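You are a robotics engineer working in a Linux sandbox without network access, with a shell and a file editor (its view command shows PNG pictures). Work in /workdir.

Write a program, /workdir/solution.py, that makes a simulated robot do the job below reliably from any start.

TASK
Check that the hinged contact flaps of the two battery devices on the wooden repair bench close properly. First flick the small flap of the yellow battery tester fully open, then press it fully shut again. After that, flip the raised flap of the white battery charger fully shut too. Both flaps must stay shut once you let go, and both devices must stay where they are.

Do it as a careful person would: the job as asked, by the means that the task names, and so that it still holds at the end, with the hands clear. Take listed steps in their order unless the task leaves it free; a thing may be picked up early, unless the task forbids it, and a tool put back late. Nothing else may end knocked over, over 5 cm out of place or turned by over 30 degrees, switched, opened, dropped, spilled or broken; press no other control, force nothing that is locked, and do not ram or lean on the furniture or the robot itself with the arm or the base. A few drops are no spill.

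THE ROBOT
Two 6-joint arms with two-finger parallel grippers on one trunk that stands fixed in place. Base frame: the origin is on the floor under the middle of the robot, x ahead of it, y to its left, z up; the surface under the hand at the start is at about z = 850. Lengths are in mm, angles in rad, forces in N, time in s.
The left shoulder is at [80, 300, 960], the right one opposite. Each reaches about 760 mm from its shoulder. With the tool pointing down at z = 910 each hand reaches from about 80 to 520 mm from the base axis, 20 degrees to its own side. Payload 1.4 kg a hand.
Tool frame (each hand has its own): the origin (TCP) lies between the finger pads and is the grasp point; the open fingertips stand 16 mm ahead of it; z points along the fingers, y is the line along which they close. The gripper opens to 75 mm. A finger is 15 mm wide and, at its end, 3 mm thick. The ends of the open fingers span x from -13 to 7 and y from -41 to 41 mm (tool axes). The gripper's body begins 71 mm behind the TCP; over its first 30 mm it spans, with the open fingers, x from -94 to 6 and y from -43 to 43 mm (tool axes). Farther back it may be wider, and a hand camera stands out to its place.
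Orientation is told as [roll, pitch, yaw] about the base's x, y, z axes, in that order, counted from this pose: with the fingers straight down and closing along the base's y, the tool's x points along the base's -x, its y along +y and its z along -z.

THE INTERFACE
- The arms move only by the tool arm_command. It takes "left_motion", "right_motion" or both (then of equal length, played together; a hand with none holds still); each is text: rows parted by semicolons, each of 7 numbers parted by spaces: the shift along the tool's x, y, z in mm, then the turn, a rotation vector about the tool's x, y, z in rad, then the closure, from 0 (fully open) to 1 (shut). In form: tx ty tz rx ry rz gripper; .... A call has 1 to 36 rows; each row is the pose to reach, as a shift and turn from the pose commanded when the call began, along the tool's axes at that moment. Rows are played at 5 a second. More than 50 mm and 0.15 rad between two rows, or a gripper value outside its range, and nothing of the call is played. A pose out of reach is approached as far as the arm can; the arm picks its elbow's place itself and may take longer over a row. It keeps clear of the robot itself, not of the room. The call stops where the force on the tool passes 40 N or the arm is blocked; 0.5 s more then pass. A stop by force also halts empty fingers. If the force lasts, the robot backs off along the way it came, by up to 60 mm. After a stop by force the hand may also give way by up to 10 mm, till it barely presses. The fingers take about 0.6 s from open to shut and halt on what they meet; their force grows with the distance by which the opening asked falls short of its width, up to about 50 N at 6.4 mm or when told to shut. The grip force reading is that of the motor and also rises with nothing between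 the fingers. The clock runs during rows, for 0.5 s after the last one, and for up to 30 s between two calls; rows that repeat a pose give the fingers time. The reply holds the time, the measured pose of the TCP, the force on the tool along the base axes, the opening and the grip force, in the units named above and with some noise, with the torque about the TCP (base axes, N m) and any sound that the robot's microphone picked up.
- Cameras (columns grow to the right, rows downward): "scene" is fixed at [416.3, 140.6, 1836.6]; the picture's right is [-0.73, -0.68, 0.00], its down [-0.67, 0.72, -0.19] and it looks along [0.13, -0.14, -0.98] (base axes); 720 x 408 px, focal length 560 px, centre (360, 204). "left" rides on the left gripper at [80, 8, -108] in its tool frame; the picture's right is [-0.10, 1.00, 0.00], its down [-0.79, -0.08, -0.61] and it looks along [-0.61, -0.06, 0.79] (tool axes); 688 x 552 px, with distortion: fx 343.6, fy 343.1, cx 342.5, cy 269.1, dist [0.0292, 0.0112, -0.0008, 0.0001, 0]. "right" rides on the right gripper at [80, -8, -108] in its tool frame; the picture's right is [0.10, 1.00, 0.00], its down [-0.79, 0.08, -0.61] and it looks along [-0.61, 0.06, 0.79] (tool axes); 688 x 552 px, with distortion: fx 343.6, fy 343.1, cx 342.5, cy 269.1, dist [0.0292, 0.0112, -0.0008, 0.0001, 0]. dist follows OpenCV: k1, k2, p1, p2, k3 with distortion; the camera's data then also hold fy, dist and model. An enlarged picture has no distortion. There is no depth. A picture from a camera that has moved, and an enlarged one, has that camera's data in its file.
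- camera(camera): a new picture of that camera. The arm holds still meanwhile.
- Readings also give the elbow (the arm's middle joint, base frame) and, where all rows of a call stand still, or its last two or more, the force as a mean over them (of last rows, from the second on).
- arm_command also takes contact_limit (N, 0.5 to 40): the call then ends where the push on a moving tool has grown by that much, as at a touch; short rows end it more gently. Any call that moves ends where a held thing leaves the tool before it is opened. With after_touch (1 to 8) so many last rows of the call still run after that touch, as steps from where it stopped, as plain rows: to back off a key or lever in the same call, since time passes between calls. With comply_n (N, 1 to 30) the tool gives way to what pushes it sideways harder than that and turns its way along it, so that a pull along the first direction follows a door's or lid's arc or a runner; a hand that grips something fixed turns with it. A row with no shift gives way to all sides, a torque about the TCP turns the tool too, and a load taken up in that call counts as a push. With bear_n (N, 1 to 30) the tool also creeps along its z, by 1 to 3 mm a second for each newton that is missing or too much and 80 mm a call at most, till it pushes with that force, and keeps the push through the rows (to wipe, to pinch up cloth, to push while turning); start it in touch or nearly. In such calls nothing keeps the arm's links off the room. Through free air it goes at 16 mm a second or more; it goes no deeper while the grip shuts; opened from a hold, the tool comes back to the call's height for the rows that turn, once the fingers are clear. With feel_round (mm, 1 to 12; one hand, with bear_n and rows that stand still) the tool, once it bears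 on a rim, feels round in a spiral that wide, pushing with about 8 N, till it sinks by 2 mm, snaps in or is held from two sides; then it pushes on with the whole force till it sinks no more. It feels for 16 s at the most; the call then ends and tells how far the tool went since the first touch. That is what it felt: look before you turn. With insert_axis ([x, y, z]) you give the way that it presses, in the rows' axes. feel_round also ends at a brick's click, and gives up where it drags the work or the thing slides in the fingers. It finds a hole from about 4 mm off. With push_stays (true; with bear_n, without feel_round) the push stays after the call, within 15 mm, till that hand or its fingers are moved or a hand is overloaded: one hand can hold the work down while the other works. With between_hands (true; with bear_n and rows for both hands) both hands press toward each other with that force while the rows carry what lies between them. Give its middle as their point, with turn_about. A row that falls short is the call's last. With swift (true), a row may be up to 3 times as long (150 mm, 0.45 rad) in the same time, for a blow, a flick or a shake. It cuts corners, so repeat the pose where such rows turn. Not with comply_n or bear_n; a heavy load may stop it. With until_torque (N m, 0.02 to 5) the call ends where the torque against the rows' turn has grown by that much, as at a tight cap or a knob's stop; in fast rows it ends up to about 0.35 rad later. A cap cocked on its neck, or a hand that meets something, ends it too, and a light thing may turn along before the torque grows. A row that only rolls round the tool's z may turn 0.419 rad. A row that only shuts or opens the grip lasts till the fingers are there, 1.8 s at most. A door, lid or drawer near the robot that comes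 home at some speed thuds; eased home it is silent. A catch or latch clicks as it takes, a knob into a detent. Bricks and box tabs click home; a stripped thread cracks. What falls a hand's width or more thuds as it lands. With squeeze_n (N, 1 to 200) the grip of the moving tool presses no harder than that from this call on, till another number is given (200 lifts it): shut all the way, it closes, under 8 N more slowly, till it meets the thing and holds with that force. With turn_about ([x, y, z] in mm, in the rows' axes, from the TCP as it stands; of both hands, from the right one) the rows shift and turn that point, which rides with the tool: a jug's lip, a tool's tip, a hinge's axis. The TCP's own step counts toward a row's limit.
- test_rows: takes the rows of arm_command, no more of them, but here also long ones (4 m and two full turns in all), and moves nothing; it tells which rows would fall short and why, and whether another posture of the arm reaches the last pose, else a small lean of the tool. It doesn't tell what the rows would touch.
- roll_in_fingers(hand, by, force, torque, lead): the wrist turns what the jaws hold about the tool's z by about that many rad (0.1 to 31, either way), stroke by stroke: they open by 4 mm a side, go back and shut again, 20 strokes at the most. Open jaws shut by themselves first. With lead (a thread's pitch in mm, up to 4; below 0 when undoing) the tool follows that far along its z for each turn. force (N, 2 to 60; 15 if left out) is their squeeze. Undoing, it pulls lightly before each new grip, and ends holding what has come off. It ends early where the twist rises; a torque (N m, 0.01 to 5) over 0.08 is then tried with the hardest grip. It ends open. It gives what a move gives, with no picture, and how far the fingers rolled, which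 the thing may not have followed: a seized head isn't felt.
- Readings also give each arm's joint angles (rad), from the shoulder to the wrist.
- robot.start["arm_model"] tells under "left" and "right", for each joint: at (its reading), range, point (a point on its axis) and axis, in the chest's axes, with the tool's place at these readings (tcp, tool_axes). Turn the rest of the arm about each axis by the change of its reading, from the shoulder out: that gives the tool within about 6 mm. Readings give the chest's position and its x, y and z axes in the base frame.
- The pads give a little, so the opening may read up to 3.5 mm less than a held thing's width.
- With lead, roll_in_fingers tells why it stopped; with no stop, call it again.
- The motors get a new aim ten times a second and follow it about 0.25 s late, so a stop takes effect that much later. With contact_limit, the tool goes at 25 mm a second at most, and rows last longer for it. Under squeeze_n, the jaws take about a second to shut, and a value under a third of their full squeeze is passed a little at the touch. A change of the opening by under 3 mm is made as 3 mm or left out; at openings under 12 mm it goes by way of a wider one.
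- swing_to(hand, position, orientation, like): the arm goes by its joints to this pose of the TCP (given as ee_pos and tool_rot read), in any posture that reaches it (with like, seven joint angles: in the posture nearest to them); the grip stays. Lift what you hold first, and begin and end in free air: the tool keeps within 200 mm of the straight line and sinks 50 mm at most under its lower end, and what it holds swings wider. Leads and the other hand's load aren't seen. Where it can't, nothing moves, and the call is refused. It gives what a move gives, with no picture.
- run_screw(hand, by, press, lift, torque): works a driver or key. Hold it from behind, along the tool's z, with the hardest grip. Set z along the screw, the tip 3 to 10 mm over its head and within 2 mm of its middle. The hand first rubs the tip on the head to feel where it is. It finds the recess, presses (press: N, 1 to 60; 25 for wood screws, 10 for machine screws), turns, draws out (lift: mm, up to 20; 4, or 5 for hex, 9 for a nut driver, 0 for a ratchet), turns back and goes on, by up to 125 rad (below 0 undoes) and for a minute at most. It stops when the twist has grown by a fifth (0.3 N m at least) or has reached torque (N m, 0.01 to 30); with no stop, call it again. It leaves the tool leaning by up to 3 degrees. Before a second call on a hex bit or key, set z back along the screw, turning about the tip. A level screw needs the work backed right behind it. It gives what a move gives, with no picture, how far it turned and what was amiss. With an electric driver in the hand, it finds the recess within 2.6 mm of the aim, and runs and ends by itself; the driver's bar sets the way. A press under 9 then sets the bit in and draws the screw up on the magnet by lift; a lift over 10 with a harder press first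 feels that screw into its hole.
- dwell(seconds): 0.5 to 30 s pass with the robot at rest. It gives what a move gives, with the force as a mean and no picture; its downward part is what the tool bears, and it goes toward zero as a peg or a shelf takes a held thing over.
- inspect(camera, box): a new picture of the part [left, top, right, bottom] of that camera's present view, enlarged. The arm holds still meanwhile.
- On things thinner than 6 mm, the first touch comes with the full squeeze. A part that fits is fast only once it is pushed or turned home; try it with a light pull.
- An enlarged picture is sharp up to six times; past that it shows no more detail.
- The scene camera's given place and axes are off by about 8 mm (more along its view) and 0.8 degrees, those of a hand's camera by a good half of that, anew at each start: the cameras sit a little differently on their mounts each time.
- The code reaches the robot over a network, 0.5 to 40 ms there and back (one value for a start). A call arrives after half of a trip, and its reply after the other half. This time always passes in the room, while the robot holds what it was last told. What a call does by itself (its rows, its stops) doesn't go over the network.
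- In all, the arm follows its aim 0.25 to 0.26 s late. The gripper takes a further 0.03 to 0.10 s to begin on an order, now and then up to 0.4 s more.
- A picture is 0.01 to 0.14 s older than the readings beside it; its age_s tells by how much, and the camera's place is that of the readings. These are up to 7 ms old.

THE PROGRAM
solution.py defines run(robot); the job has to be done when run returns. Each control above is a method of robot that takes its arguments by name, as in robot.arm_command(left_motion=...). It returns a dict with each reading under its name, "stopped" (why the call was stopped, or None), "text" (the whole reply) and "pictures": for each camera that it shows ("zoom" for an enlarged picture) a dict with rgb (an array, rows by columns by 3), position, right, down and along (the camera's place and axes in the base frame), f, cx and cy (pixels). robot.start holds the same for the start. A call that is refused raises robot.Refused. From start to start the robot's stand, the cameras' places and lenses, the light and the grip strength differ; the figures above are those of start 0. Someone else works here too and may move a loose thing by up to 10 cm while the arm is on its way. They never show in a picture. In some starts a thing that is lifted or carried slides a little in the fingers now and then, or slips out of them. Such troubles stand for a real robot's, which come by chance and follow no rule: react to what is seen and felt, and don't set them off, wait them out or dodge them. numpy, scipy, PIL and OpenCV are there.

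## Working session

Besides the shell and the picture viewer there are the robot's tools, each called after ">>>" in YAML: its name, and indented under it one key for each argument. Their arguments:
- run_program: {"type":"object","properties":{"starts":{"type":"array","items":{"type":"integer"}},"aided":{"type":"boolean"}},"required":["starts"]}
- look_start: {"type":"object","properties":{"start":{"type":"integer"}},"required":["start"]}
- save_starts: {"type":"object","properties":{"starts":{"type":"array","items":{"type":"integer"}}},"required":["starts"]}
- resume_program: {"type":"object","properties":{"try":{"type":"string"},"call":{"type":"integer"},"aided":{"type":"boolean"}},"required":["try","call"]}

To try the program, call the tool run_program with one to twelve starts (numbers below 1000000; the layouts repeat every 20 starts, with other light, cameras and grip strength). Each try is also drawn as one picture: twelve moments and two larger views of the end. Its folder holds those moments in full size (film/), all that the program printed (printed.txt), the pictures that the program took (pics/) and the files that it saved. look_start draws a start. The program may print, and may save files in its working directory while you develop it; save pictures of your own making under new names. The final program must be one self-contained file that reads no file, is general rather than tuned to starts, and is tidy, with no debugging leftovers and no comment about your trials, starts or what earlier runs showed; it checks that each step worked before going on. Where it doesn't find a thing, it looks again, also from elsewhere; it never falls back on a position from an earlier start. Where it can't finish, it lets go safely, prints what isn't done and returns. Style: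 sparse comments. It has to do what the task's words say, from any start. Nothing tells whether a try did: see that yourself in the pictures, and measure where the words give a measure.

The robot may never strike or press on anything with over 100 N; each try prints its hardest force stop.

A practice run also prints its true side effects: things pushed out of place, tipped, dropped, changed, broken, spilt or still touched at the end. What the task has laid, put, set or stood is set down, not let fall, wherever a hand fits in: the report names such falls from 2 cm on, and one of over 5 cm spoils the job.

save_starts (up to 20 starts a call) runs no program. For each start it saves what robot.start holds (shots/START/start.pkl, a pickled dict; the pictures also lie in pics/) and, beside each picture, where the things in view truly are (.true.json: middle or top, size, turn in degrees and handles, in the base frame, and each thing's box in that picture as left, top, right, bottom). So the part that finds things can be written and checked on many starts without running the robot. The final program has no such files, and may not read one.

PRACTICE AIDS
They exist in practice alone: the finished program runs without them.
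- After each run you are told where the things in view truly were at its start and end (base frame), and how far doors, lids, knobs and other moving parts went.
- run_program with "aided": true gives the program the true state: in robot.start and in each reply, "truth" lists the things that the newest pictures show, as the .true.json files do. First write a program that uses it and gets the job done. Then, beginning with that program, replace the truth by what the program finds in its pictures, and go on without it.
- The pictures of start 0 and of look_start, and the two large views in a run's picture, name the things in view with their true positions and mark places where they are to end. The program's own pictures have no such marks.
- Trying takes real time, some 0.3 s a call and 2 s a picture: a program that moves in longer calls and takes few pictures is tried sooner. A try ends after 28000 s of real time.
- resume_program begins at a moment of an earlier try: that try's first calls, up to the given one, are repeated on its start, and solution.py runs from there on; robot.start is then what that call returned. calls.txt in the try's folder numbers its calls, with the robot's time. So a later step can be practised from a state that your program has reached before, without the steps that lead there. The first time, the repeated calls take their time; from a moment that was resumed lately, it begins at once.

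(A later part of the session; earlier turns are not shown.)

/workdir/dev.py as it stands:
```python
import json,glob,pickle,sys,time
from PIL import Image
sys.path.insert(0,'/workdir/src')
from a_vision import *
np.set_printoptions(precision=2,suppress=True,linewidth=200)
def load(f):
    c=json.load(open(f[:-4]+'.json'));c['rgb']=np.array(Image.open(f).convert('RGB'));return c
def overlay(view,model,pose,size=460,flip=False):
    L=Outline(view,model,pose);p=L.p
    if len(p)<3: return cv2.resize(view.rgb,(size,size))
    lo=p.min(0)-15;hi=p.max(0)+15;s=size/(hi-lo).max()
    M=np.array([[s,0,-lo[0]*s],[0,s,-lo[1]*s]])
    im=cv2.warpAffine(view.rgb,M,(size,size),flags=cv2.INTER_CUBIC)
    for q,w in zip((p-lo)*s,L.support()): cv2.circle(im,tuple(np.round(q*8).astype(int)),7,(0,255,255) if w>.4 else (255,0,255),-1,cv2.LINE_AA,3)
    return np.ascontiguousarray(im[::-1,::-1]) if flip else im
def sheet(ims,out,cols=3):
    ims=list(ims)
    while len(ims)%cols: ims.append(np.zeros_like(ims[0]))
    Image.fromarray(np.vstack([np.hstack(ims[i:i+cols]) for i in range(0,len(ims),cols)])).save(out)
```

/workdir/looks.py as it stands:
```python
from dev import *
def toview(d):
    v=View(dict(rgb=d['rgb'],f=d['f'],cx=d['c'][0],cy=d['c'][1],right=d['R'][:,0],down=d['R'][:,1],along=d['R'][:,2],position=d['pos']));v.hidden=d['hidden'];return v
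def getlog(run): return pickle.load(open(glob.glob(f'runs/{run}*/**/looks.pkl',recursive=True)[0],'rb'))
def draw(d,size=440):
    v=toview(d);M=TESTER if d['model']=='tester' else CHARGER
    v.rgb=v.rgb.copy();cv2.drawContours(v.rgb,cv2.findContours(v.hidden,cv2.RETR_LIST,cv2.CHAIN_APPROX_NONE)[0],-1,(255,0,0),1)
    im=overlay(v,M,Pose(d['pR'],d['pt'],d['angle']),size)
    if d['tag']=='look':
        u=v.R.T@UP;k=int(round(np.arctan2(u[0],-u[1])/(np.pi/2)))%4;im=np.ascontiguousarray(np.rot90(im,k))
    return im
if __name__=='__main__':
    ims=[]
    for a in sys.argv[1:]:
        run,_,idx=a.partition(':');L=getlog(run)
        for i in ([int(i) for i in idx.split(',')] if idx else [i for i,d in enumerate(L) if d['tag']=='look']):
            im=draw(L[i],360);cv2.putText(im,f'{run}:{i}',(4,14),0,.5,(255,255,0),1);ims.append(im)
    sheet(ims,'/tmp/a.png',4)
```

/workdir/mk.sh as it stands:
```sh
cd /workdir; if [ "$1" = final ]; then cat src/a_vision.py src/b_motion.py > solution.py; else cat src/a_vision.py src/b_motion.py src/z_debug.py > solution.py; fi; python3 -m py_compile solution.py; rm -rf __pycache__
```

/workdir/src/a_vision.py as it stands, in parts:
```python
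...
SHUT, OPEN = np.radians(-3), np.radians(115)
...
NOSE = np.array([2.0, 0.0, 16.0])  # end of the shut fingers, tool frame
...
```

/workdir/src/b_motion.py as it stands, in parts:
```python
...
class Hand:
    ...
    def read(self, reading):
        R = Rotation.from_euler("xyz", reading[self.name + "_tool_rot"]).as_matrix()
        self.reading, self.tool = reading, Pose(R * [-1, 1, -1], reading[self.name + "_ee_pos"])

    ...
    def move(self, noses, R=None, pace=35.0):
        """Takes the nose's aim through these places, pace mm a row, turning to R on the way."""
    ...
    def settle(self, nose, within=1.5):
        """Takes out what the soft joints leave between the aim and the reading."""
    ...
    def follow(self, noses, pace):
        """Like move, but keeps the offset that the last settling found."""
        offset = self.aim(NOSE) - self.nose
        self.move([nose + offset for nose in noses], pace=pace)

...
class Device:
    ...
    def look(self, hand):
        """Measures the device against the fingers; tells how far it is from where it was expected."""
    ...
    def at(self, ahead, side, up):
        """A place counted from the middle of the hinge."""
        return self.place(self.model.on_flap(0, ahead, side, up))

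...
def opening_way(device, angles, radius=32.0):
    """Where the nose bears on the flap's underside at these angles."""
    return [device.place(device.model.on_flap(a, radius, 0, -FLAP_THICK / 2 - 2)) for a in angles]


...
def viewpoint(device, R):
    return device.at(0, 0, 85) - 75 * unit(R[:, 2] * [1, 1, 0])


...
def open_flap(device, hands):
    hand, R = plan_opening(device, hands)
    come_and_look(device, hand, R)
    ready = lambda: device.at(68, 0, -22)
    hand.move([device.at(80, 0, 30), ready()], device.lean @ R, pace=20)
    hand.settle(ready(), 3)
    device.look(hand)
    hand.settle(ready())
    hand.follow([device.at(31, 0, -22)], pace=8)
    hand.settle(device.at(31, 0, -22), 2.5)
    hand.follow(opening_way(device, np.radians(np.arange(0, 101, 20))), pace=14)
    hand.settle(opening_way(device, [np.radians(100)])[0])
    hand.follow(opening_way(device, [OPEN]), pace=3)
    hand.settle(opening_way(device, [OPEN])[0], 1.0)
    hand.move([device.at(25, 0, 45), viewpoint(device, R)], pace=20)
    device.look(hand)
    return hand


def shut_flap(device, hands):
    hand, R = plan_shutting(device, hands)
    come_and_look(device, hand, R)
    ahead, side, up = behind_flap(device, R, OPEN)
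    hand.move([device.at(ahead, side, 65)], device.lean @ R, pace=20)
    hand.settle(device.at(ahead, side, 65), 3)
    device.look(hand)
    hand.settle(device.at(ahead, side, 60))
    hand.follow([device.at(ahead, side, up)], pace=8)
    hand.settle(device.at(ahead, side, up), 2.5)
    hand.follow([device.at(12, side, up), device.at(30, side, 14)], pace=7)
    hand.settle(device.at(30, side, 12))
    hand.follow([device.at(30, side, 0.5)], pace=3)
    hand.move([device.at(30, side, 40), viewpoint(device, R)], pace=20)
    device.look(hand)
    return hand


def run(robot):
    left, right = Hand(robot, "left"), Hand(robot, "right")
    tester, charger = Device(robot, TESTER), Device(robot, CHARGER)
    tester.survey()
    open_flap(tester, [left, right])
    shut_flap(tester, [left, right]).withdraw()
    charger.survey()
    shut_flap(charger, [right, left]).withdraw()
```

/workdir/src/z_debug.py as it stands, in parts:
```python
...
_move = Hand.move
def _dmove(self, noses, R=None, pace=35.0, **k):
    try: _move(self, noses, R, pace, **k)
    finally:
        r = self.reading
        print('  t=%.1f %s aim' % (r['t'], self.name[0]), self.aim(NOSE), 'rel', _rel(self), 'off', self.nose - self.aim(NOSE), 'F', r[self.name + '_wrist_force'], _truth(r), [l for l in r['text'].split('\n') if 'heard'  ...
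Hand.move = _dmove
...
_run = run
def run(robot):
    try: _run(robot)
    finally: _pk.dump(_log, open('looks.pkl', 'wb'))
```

View /workdir/start0/pics/000_scene.png

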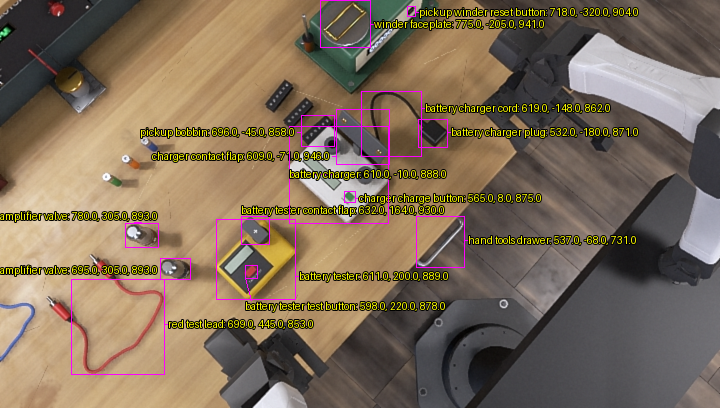

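```bash
cd /workdir && python3 - <<'E'
s=open('src/b_motion.py').read()
s=s.replace('''    hand.settle(device.at(ahead, side, 65), 3)
    device.look(hand)
    hand.settle(device.at(ahead, side, 60))
''','''    hand.settle(device.at(ahead, side, 65), 3)
''')
s=s.replace('''    hand.settle(opening_way(device, [np.radians(100)])[0])
    hand.follow(opening_way(device, [OPEN]), pace=3)
    hand.settle(opening_way(device, [OPEN])[0], 1.0)
''','''''')
s=s.replace("    hand.settle(ready())\n","    hand.settle(ready(), 2.5)\n")
s=s.replace("    hand.settle(device.at(30, side, 12))\n","    hand.settle(device.at(30, side, 12), 2.5)\n")
open('src/b_motion.py','w').write(s)
E
sh mk.sh
```

```text
(no output)
```

>>> run_program:
  starts: [0]
  aided: true

```text
start 0: the program ran to its end; ended at 75 s after 46 calls; force stops 0; side effects: none; picture: runs/008_start0/film.png
truly, at the start (base frame, mm): battery tester contact flap middle [632.0, 164.0, 930.0], turned to -3.0 degrees (shut 0.0, open 115.0); charger contact flap middle [609.0, -71.0, 946.0], turned to 115.0 degrees (shut 0.0, open 115.0); battery charger plug middle [532.0, -180.0, 871.0], turned 89.0 degrees; battery tester test button middle [598.0, 220.0, 878.0], slid to -0.0 (shut 0.0, open 3.0); battery tester middle [611.0, 200.0, 889.0], turned -90.0 degrees; battery charger cord middle [619.0, -148.0, 862.0]; amplifier valve middle [695.0, 305.0, 893.0], turned -90.0 degrees; hand tools drawer middle [537.0, -68.0, 731.0], slid to 0.0 (shut 0.0, open 300.0); pickup winder reset button middle [718.0, -320.0, 904.0], slid to -0.0 (shut 0.0, open 3.0); red test lead middle [699.0, 445.0, 853.0]; charger charge button middle [565.0, 8.0, 875.0], slid to -0.0 (shut 0.0, open 3.0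); components drawer middle [537.0, 575.0, 731.0], slid to 0.0 (shut 0.0, open 300.0); battery charger middle [610.0, -10.0, 888.0], turned 180.0 degrees; amplifier valve middle [780.0, 305.0, 893.0], turned -90.0 degrees; winder faceplate middle [775.0, -205.0, 941.0], turned to 0.0 degrees (shut 0.0, open 360.0); pickup bobbin middle [696.0, -45.0, 858.0], turned -94.0 degrees
truly, at the end (base frame, mm): battery tester contact flap middle [630.0, 163.0, 930.0], turned to -3.0 degrees (shut 0.0, open 115.0); charger contact flap middle [609.0, -42.0, 927.0], turned to -3.0 degrees (shut 0.0, open 115.0); battery charger plug middle [532.0, -180.0, 871.0], turned 89.0 degrees; battery tester test button middle [597.0, 219.0, 878.0], slid to -0.0 (shut 0.0, open 3.0); battery tester middle [609.0, 199.0, 889.0], turned -91.0 degrees; battery charger cord middle [619.0, -148.0, 862.0]; amplifier valve middle [695.0, 305.0, 893.0], turned -90.0 degrees; pickup winder reset button middle [718.0, -320.0, 904.0], slid to -0.0 (shut 0.0, open 3.0); charger charge button middle [565.0, 8.0, 875.0], slid to -0.0 (shut 0.0, open 3.0); red test lead middle [699.0, 445.0, 853.0]; winder crank middle [775.0, -349.0, 969.0], turned to 0.0 degrees (shut 0.0, open 360.0); battery charger middle [610.0, -10.0, 888.0], turned 180.0 degrees; hand tools drawer middle [537.0, -68.0, 731.0], slid to 0.0 (shut 0.0, open 300.0); winder faceplate middle [775.0, -205.0, 941.0], turned to 0.0 degrees (shut 0.0, open 360.0); amplifier valve middle [780.0, 305.0, 893.0], turned -90.0 degrees; pickup bobbin middle [696.0, -45.0, 858.0], turned -94.0 degrees
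truly, parts that move: battery tester contact flap turns from 0 (shut) to 115 (open) degrees: -3 at the start, -3 to 115 on the way, -3 at the end; charger contact flap turns from 0 (shut) to 115 (open) degrees: 115 at the start, -3 to 115 on the way, -3 at the end; battery tester test button slides from 0 (shut) to 3 (open) mm: -0 at the start, -0 to -0 on the way, -0 at the end; hand tools drawer slides from 0 (shut) to 300 (open) mm: 0 at the start, 0 to 0 on the way, 0 at the end; pickup winder reset button slides from 0 (shut) to 3 (open) mm: -0 at the start, -0 to -0 on the way, -0 at the end; charger charge button slides from 0 (shut) to 3 (open) mm: -0 at the start, -0 to -0 on the way, -0 at the end; components drawer slides from 0 (shut) to 300 (open) mm: 0 at the start, 0 to 0 on the way, 0 at the end; winder faceplate turns from 0 (shut) to 360 (open) degrees: 0 at the start, 0 to 0 on the way, 0 at the end
 -0.1, -2.6]  test=-3.0 char=115.0 t[609, 199, 889]/-91/0 c[610, -10, 888]/180/1 [] 
  t=53.1 r aim [ 396.2 -300.7 1018.4] rel [252.3 465.5  79. ] off [-0.5 -0.  -1.6] F [2.9, -0.9, 2.1]  test=-3.0 char=115.0 t[609, 199, 889]/-91/0 c[610, -10, 888]/180/1 [] 
  t=55.5 r aim [ 547.6  -97.1 1011.8] rel [102.6 264.5  75.7] off [-1.7 -3.   1.6] F [-3.8, -2.0, -1.5]  test=-3.0 char=115.0 c[610, -10, 888]/180/1 t[609, 199, 889]/-91/0 [] 
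LOOK 7 charger q=0.85 place [609.6  -4.2 854.5] change [-6.7 10.5  4.5] lean [-3.5 -4.8  2.9] angle 115.6  test=-3.0 char=115.0 c[610, -10, 888]/180/1 t[609, 199, 889]/-91/0
  t=57.6 r aim [587.2 -86.3 996.3] rel [-32.7  24.4  67.3] off [-2.6 -1.7  2.3] F [-1.9, -0.6, 1.3]  test=-3.0 char=115.0 c[610, -10, 888]/180/1 t[609, 199, 889]/-91/0 [] 
  t=58.5 r aim [589.  -85.1 994.7] rel [-32.2  23.6  63.8] off [-3.7 -2.3  0.4] F [-5.4, -2.5, -1.0]  test=-3.0 char=115.0 c[610, -10, 888]/180/1 t[609, 199, 889]/-91/0 [] 
  t=60.2 r aim [590.8 -83.9 956.9] rel [-29.6  18.5  34.5] off [-0.4 -1.   8.9] F [0.5, -0.4, 1.9]  test=-3.0 char=115.0 c[610, -10, 888]/180/1 t[609, 199, 889]/-91/0 [] 
  t=61.6 r aim [588.5 -84.9 951. ] rel [-30.2  20.6  25.6] off [-0.2 -0.6  6. ] F [1.1, -0.4, 1.8]  test=-3.0 char=115.0 c[610, -10, 888]/180/1 t[609, 199, 889]/-91/0 [] 
  t=64.5 r aim [587.9 -24.6 939.3] rel [27.8 25.5  9.1] off [-4.  -2.8  1. ] F [-3.9, -2.7, 0.4]  test=-3.0 char=-3.0 c[610, -10, 888]/180/1 t[609, 199, 889]/-91/0 ['heard: thud'] 
  t=65.7 r aim [590.6 -23.1 941.4] rel [30.2 20.3 13.7] off [-1.4 -2.   3.6] F [-4.1, -2.8, -0.1]  test=-3.0 char=-3.0 c[610, -10, 888]/180/1 t[609, 199, 889]/-91/0 [] 
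  t=67.4 r aim [589.1 -23.3 928.2] rel [32.1 18.3  7.5] off [ 2.   0.  10.6] F [2.0, 0.2, 2.0]  test=-3.0 char=-3.0 c[610, -10, 888]/180/1 t[609, 199, 889]/-91/0 [] 
  t=69.8 r aim [ 540.9  -86.6 1016.3] rel [-29.9  65.2  84.3] off [ 2.8  1.8 -0.7] F [4.7, 2.1, 1.4]  test=-3.0 char=-3.0 c[610, -10, 888]/180/1 t[609, 199, 889]/-91/0 [] 
LOOK 8 charger q=0.78 place [610.4  -6.8 856.8] change [ 0.8 -2.6  2.3] lean [-3.7 -4.6  2.4] angle -2.3  test=-3.0 char=-3.0 c[610, -10, 888]/180/1 t[609, 199, 889]/-91/0
  t=72.2 r aim [ 485.4 -109.4 1018.4] rel [-50.8 124.1  81.3] off [ 0.1  1.5 -3.5] F [3.9, 1.2, 2.0]  test=-3.0 char=-3.0 c[610, -10, 888]/180/1 t[609, 199, 889]/-91/0 [] 
  t=74.6 r aim [ 396.2 -300.7 1018.4] rel [-243.1  207.5   85.8] off [4.3 1.3 1.1] F [3.2, 0.6, 1.8]  test=-3.0 char=-3.0 t[609, 199, 889]/-91/0 c[610, -10, 888]/180/1 []
```

```bash
cd /workdir && cat runs/008*/printed.txt | sed -e 's/c\[610, -10, 888\]\/180\/1//' | cut -c1-220; python3 looks.py 008
```

```text
SURVEY 0 tester q=0.90 (array([615.8, 195.1, 850. ]), -0.1) -2.2
PLAN plan_opening left heading -20 dip 25
  t=3.3 l aim [396.2 300.6 939.6] rel  off [-1.4 -0.7 -5.4] F [-1.8, -0.3, -2.1]  test=-3.0 char=115.0 t[611, 200, 889]/-90/0  [] 
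  t=5.2 l aim [ 396.2  300.6 1019.6] rel  off [ 0.6 -0.2 -0.1] F [2.0, -1.1, 2.1]  test=-3.0 char=115.0 t[611, 200, 889]/-90/0  [] 
  t=8.4 l aim [ 587.7  184.6 1015.8] rel  off [-1.5  1.7  4.9] F [-1.1, 1.2, 1.3]  test=-3.0 char=115.0 t[611, 200, 889]/-90/0  [] 
LOOK 1 tester q=0.90 place [608.7 199.2 856.6] change [-7.1  4.1  6.6] lean [-2.7 -1.1  0.7] angle -2.0  test=-3.0 char=115.0 t[611, 200, 889]/-90/0 
  t=11.1 l aim [583.1 163.  915.4] rel [ 66.7  -1.  -16.7] off [1.3 1.  5.3] F [-1.2, 0.7, 2.9]  test=-3.0 char=115.0 t[611, 200, 889]/-90/0  [] 
  t=12.2 l aim [582.1 162.3 911.7] rel [ 67.4  -0.1 -19.7] off [1.6 0.7 6. ] F [-0.6, 1.0, 2.5]  test=-3.0 char=115.0 t[611, 200, 889]/-90/0  [] 
LOOK 2 tester q=0.91 place [609.4 200.3 857.8] change [0.6 1.1 1.2] lean [-3.1 -1.1  0.4] angle -2.9  test=-3.0 char=115.0 t[611, 200, 889]/-90/0 
  t=14.6 l aim [619.1 163.3 910.6] rel [ 33.3   1.5 -23.3] off [-0.8 -0.8  4.7] F [-4.2, -0.5, 1.7]  test=-3.0 char=115.0 t[611, 200, 889]/-90/0  [] 
  t=15.5 l aim [620.7 164.4 911.5] rel [ 31.6   0.5 -22.1] off [-0.7 -0.8  5. ] F [-4.6, -0.1, 0.2]  test=-3.0 char=115.0 t[611, 200, 889]/-90/0  [] 
  t=17.7 l aim [654.  164.8 965.8] rel [-1.3  0.5 32.6] off [-1.1 -1.4  5.4] F [-5.9, -1.2, 0.8]  test=115.0 char=115.0 t[611, 200, 889]/-90/0  ['heard: thud'] 
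  t=19.6 l aim [ 581.3  189.8 1023.6] rel [ 67.  -24.8  83.8] off [ 3.4 -0.9 -1.2] F [3.7, -1.0, 0.0]  test=115.0 char=115.0 t[611, 200, 889]/-90/0  [] 
LOOK 3 tester q=0.97 place [609.9 201.7 857.5] change [ 0.5  1.5 -0.3] lean [-2.7 -1.2  1.2] angle 117.1  test=115.0 char=115.0 t[611, 200, 889]/-90/0 
PLAN plan_shutting left heading -40 dip 15
  t=23.1 l aim [ 594.8  213.8 1023.3] rel [ 59.8 -47.   86.8] off [-2.3 -1.2  1.8] F [-2.5, -0.5, 0.0]  test=115.0 char=115.0 t[611, 200, 889]/-90/0  [] 
LOOK 4 tester q=0.97 place [608.4 201.3 856.4] change [-1.5 -0.4 -1. ] lean [-1.9  0.4  0.5] angle 115.6  test=115.0 char=115.0 t[611, 200, 889]/-90/0 
  t=25.7 l aim [ 701.7  167.3 1002.2] rel [-48.3  -4.1  71.3] off [-2.7  1.7  6.3] F [-6.5, -0.7, 0.2]  test=115.0 char=115.0 t[611, 200, 889]/-90/0  [] 
  t=26.8 l aim [703.6 166.1 997.9] rel [-49.9  -2.8  66.2] off [-3.   1.5  5.6] F [-5.1, -0.4, 0.1]  test=115.0 char=115.0 t[611, 200, 889]/-90/0  [] 
  t=28.8 l aim [704.7 165.7 957.6] rel [-53.6  -2.1  31.9] off [-0.4  1.2 11.5] F [-0.9, 0.2, 1.7]  test=115.0 char=115.0 t[611, 200, 889]/-90/0  [] 
  t=29.9 l aim [702.9 166.  953.5] rel [-51.9  -1.9  26.7] off [-0.3  0.9 10.4] F [0.5, 0.6, 1.6]  test=115.0 char=115.0 t[611, 200, 889]/-90/0  [] 
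  t=33.4 l aim [621.  166.6 940.9] rel [25.6 -1.8  6. ] off [4.1 0.3 2.4] F [5.5, 0.2, -0.2]  test=-3.0 char=115.0 t[610, 199, 889]/-91/0  ['heard: thud'] 
  t=34.6 l aim [617.9 167.  945.1] rel [29.9 -2.   6.1] off [ 2.9  0.1 -1.7] F [4.4, 0.1, -1.7]  test=-3.0 char=115.0 t[609, 199, 889]/-91/0  [] 
  t=35.7 l aim [617.9 167.3 949.2] rel [31.1 -2.2  6.8] off [ 1.8  0.  -5.2] F [3.8, -0.5, -2.0]  test=-3.0 char=115.0 t[609, 199, 889]/-91/0  [] 
  t=36.9 l aim [618.6 167.4 952.8] rel [32.  -2.   7.4] off [ 0.1 -0.3 -8.2] F [2.0, -0.3, -1.8]  test=-3.0 char=115.0 t[609, 199, 889]/-91/0  [] 
  t=38.0 l aim [620.  167.7 956.1] rel [32.6 -2.3  6.9] off [ -2.   -0.2 -11.9] F [-0.1, -0.3, -2.9]  test=-3.0 char=115.0 t[609, 199, 889]/-91/0  [] 
  t=39.1 l aim [621.9 167.7 959.6] rel [30.7 -2.3 11.6] off [ -1.9  -0.3 -10.8] F [-2.0, 0.1, -1.9]  test=-3.0 char=115.0 t[609, 199, 889]/-91/0  [] 
  t=40.7 l aim [622.6 167.8 948.6] rel [29.2 -2.9 13.2] off [-1.1  0.2  1.9] F [-1.2, -0.3, 1.0]  test=-3.0 char=115.0 t[609, 199, 889]/-91/0  [] 
  t=42.6 l aim [ 593.4  213.3 1022.2] rel [ 53.7 -47.4  81.3] off [ 3.7 -0.8 -3.7] F [4.4, 0.4, 0.3]  test=-3.0 char=115.0 t[609, 199, 889]/-91/0  [] 
LOOK 5 tester q=0.92 place [606.8 200.5 857. ] change [-1.6 -0.8  0.5] lean [-1.9  0.4 -0.8] angle -3.1  test=-3.0 char=115.0 t[609, 199, 889]/-91/0 
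  t=45.1 l aim [ 547.2  251.7 1022.2] rel [ 99.5 -86.3  80.1] off [ 2.6 -1.  -4.4] F [4.1, 1.7, -1.4]  test=-3.0 char=115.0 t[609, 199, 889]/-91/0  [] 
  t=47.8 l aim [ 396.2  300.6 1019.6] rel [ 250.  -135.3   84. ] off [ 3.3 -0.5  2.2] F [3.7, 0.9, 3.4]  test=-3.0 char=115.0 t[609, 199, 889]/-91/0  [] 
SURVEY 6 charger q=0.85 (array([616.3, -14.6, 850. ]), -0.5) 114.5
PLAN plan_shutting right heading 25 dip 45
  t=51.2 r aim [ 396.2 -300.7  938.4] rel [253.  466.1  -4.3] off [-1.2 -0.6 -4.9] F [-0.7, -0.1, -2.6]  test=-3.0 char=115.0 t[609, 199, 889]/-91/0  [] 
  t=53.1 r aim [ 396.2 -300.7 1018.4] rel [252.3 465.5  79. ] off [-0.5 -0.  -1.6] F [2.9, -0.9, 2.1]  test=-3.0 char=115.0 t[609, 199, 889]/-91/0  [] 
  t=55.5 r aim [ 547.6  -97.1 1011.8] rel [102.6 264.5  75.7] off [-1.7 -3.   1.6] F [-3.8, -2.0, -1.5]  test=-3.0 char=115.0  t[609, 199, 889]/-91/0 [] 
LOOK 7 charger q=0.85 place [609.6  -4.2 854.5] change [-6.7 10.5  4.5] lean [-3.5 -4.8  2.9] angle 115.6  test=-3.0 char=115.0  t[609, 199, 889]/-91/0
  t=57.6 r aim [587.2 -86.3 996.3] rel [-32.7  24.4  67.3] off [-2.6 -1.7  2.3] F [-1.9, -0.6, 1.3]  test=-3.0 char=115.0  t[609, 199, 889]/-91/0 [] 
  t=58.5 r aim [589.  -85.1 994.7] rel [-32.2  23.6  63.8] off [-3.7 -2.3  0.4] F [-5.4, -2.5, -1.0]  test=-3.0 char=115.0  t[609, 199, 889]/-91/0 [] 
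  t=60.2 r aim [590.8 -83.9 956.9] rel [-29.6  18.5  34.5] off [-0.4 -1.   8.9] F [0.5, -0.4, 1.9]  test=-3.0 char=115.0  t[609, 199, 889]/-91/0 [] 
  t=61.6 r aim [588.5 -84.9 951. ] rel [-30.2  20.6  25.6] off [-0.2 -0.6  6. ] F [1.1, -0.4, 1.8]  test=-3.0 char=115.0  t[609, 199, 889]/-91/0 [] 
  t=64.5 r aim [587.9 -24.6 939.3] rel [27.8 25.5  9.1] off [-4.  -2.8  1. ] F [-3.9, -2.7, 0.4]  test=-3.0 char=-3.0  t[609, 199, 889]/-91/0 ['heard: thud'] 
  t=65.7 r aim [590.6 -23.1 941.4] rel [30.2 20.3 13.7] off [-1.4 -2.   3.6] F [-4.1, -2.8, -0.1]  test=-3.0 char=-3.0  t[609, 199, 889]/-91/0 [] 
  t=67.4 r aim [589.1 -23.3 928.2] rel [32.1 18.3  7.5] off [ 2.   0.  10.6] F [2.0, 0.2, 2.0]  test=-3.0 char=-3.0  t[609, 199, 889]/-91/0 [] 
  t=69.8 r aim [ 540.9  -86.6 1016.3] rel [-29.9  65.2  84.3] off [ 2.8  1.8 -0.7] F [4.7, 2.1, 1.4]  test=-3.0 char=-3.0  t[609, 199, 889]/-91/0 [] 
LOOK 8 charger q=0.78 place [610.4  -6.8 856.8] change [ 0.8 -2.6  2.3] lean [-3.7 -4.6  2.4] angle -2.3  test=-3.0 char=-3.0  t[609, 199, 889]/-91/0
  t=72.2 r aim [ 485.4 -109.4 1018.4] rel [-50.8 124.1  81.3] off [ 0.1  1.5 -3.5] F [3.9, 1.2, 2.0]  test=-3.0 char=-3.0  t[609, 199, 889]/-91/0 [] 
  t=74.6 r aim [ 396.2 -300.7 1018.4] rel [-243.1  207.5   85.8] off [4.3 1.3 1.1] F [3.2, 0.6, 1.8]  test=-3.0 char=-3.0 t[609, 199, 889]/-91/0  [] 
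```

View /workdir/runs/008_start0/film.png

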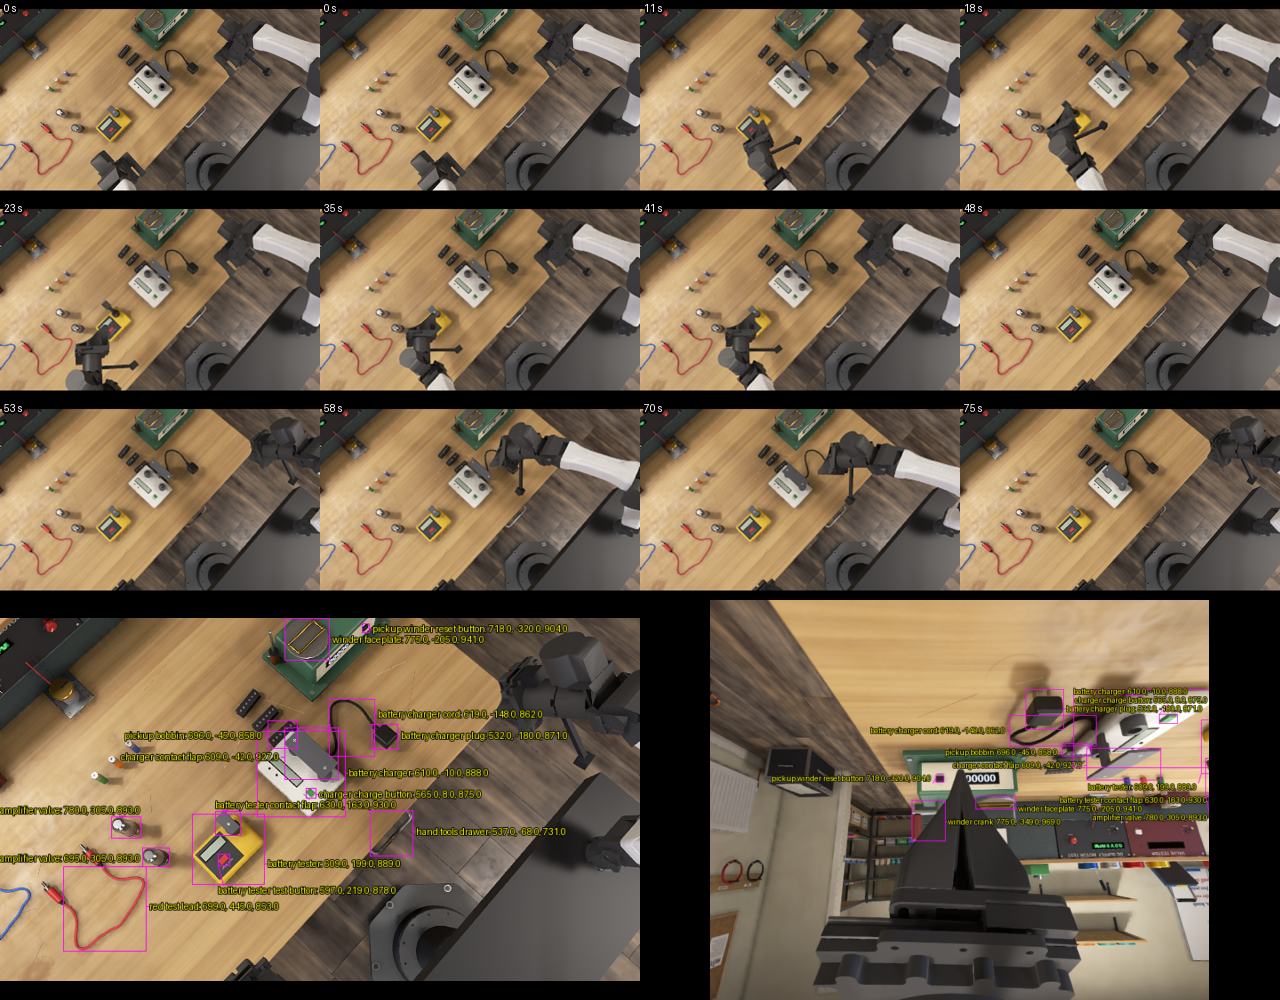

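View /tmp/a.png

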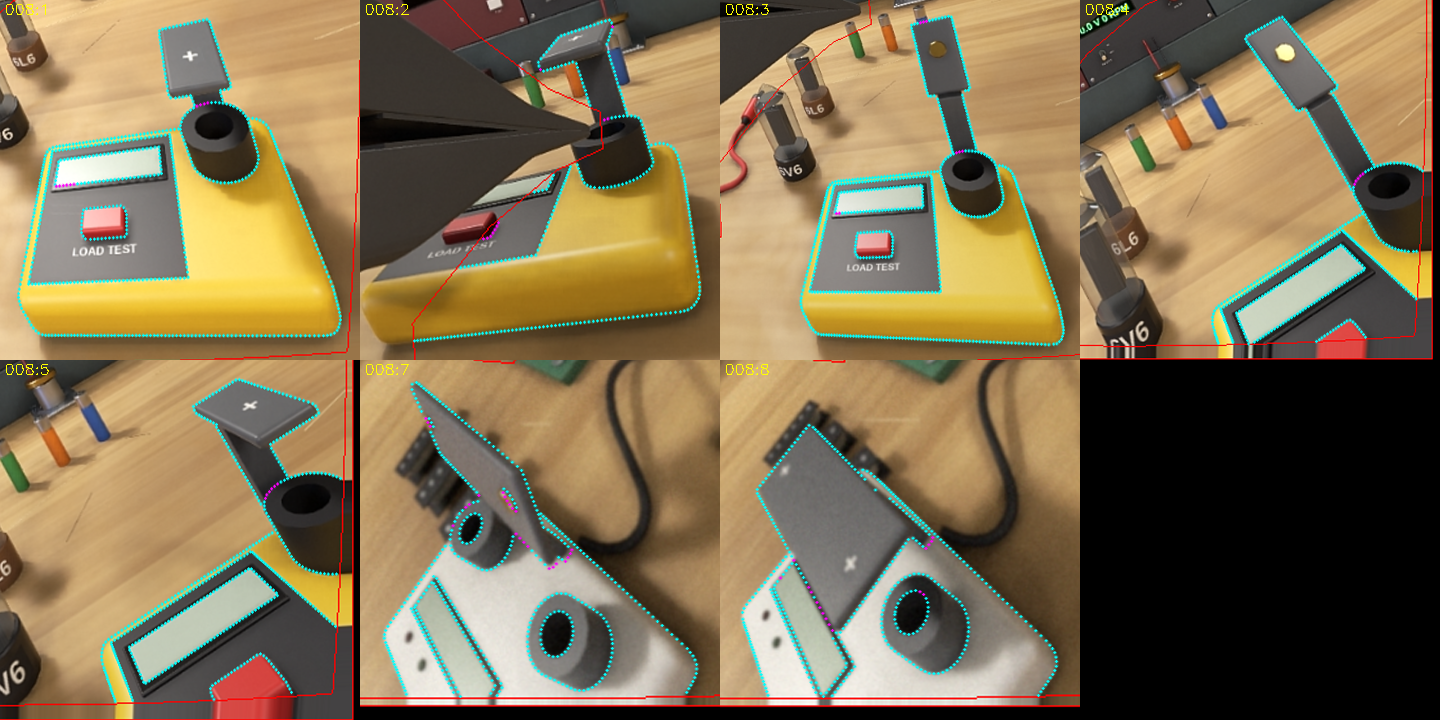

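```bash
cd /workdir && python3 - <<'E'
s=open('src/b_motion.py').read()
old=s[s.index("    hand.follow([device.at(ahead, side, up)], pace=8)"):s.index("    hand.move([device.at(30, side, 40), viewpoint")]
new='''    hand.follow([device.at(ahead, side, up)], pace=8)
    lag = hand.aim(NOSE) - hand.nose
    hand.settle(device.at(ahead, side, up), 3)
    hand.follow([device.at(27, side, up + 2)], pace=7)
    hand.move([device.at(28, side, -2) + lag], pace=4)
'''
s=s.replace(old,new)
s=s.replace("device.at(0, 0, 85) - 75 * unit","device.at(0, 0, 80) - 100 * unit")
open('src/b_motion.py','w').write(s)
s=open('src/z_debug.py').read()
s=s.replace("def _dmove(self, noses, R=None, pace=35.0, **k):\n    try: _move(self, noses, R, pace, **k)\n    finally:\n        r = self.reading\n",
"_mv = []\ndef _dmove(self, noses, R=None, pace=35.0, **k):\n    a0 = self.aim\n    try: _move(self, noses, R, pace, **k)\n    finally:\n        r = self.reading\n        _mv.append(dict(hand=self.name, noses=np.array(noses), pace=pace, a0=(a0.R, a0.t), aim=(self.aim.R, self.aim.t), tool=(self.tool.R, self.tool.t), q=r[self.name + '_joint angles'], F=r[self.name + '_wrist_force']))\n")
s=s.replace("    finally: _pk.dump(_log, open('looks.pkl', 'wb'))","    finally:\n        _pk.dump(_log, open('looks.pkl', 'wb'))\n        _pk.dump((_mv, {k: v for k, v in robot.start.items() if k != 'pictures'}), open('moves.pkl', 'wb'))")
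s=s.replace("def run(robot):\n    try: _run(robot)","def run(robot):\n    try: _run(robot)")
s+='''
import sys as _sys, builtins as _b
_out = []
def print(*a, **k): _out.append(' '.join(str(x) for x in a))
_run2 = run
def run(robot):
    try: _run2(robot)
    finally: open('log.txt', 'w').write('\\n'.join(_out) + '\\n')
'''
open('src/z_debug.py','w').write(s)
E
sh mk.sh
```

```text
(no output)
```

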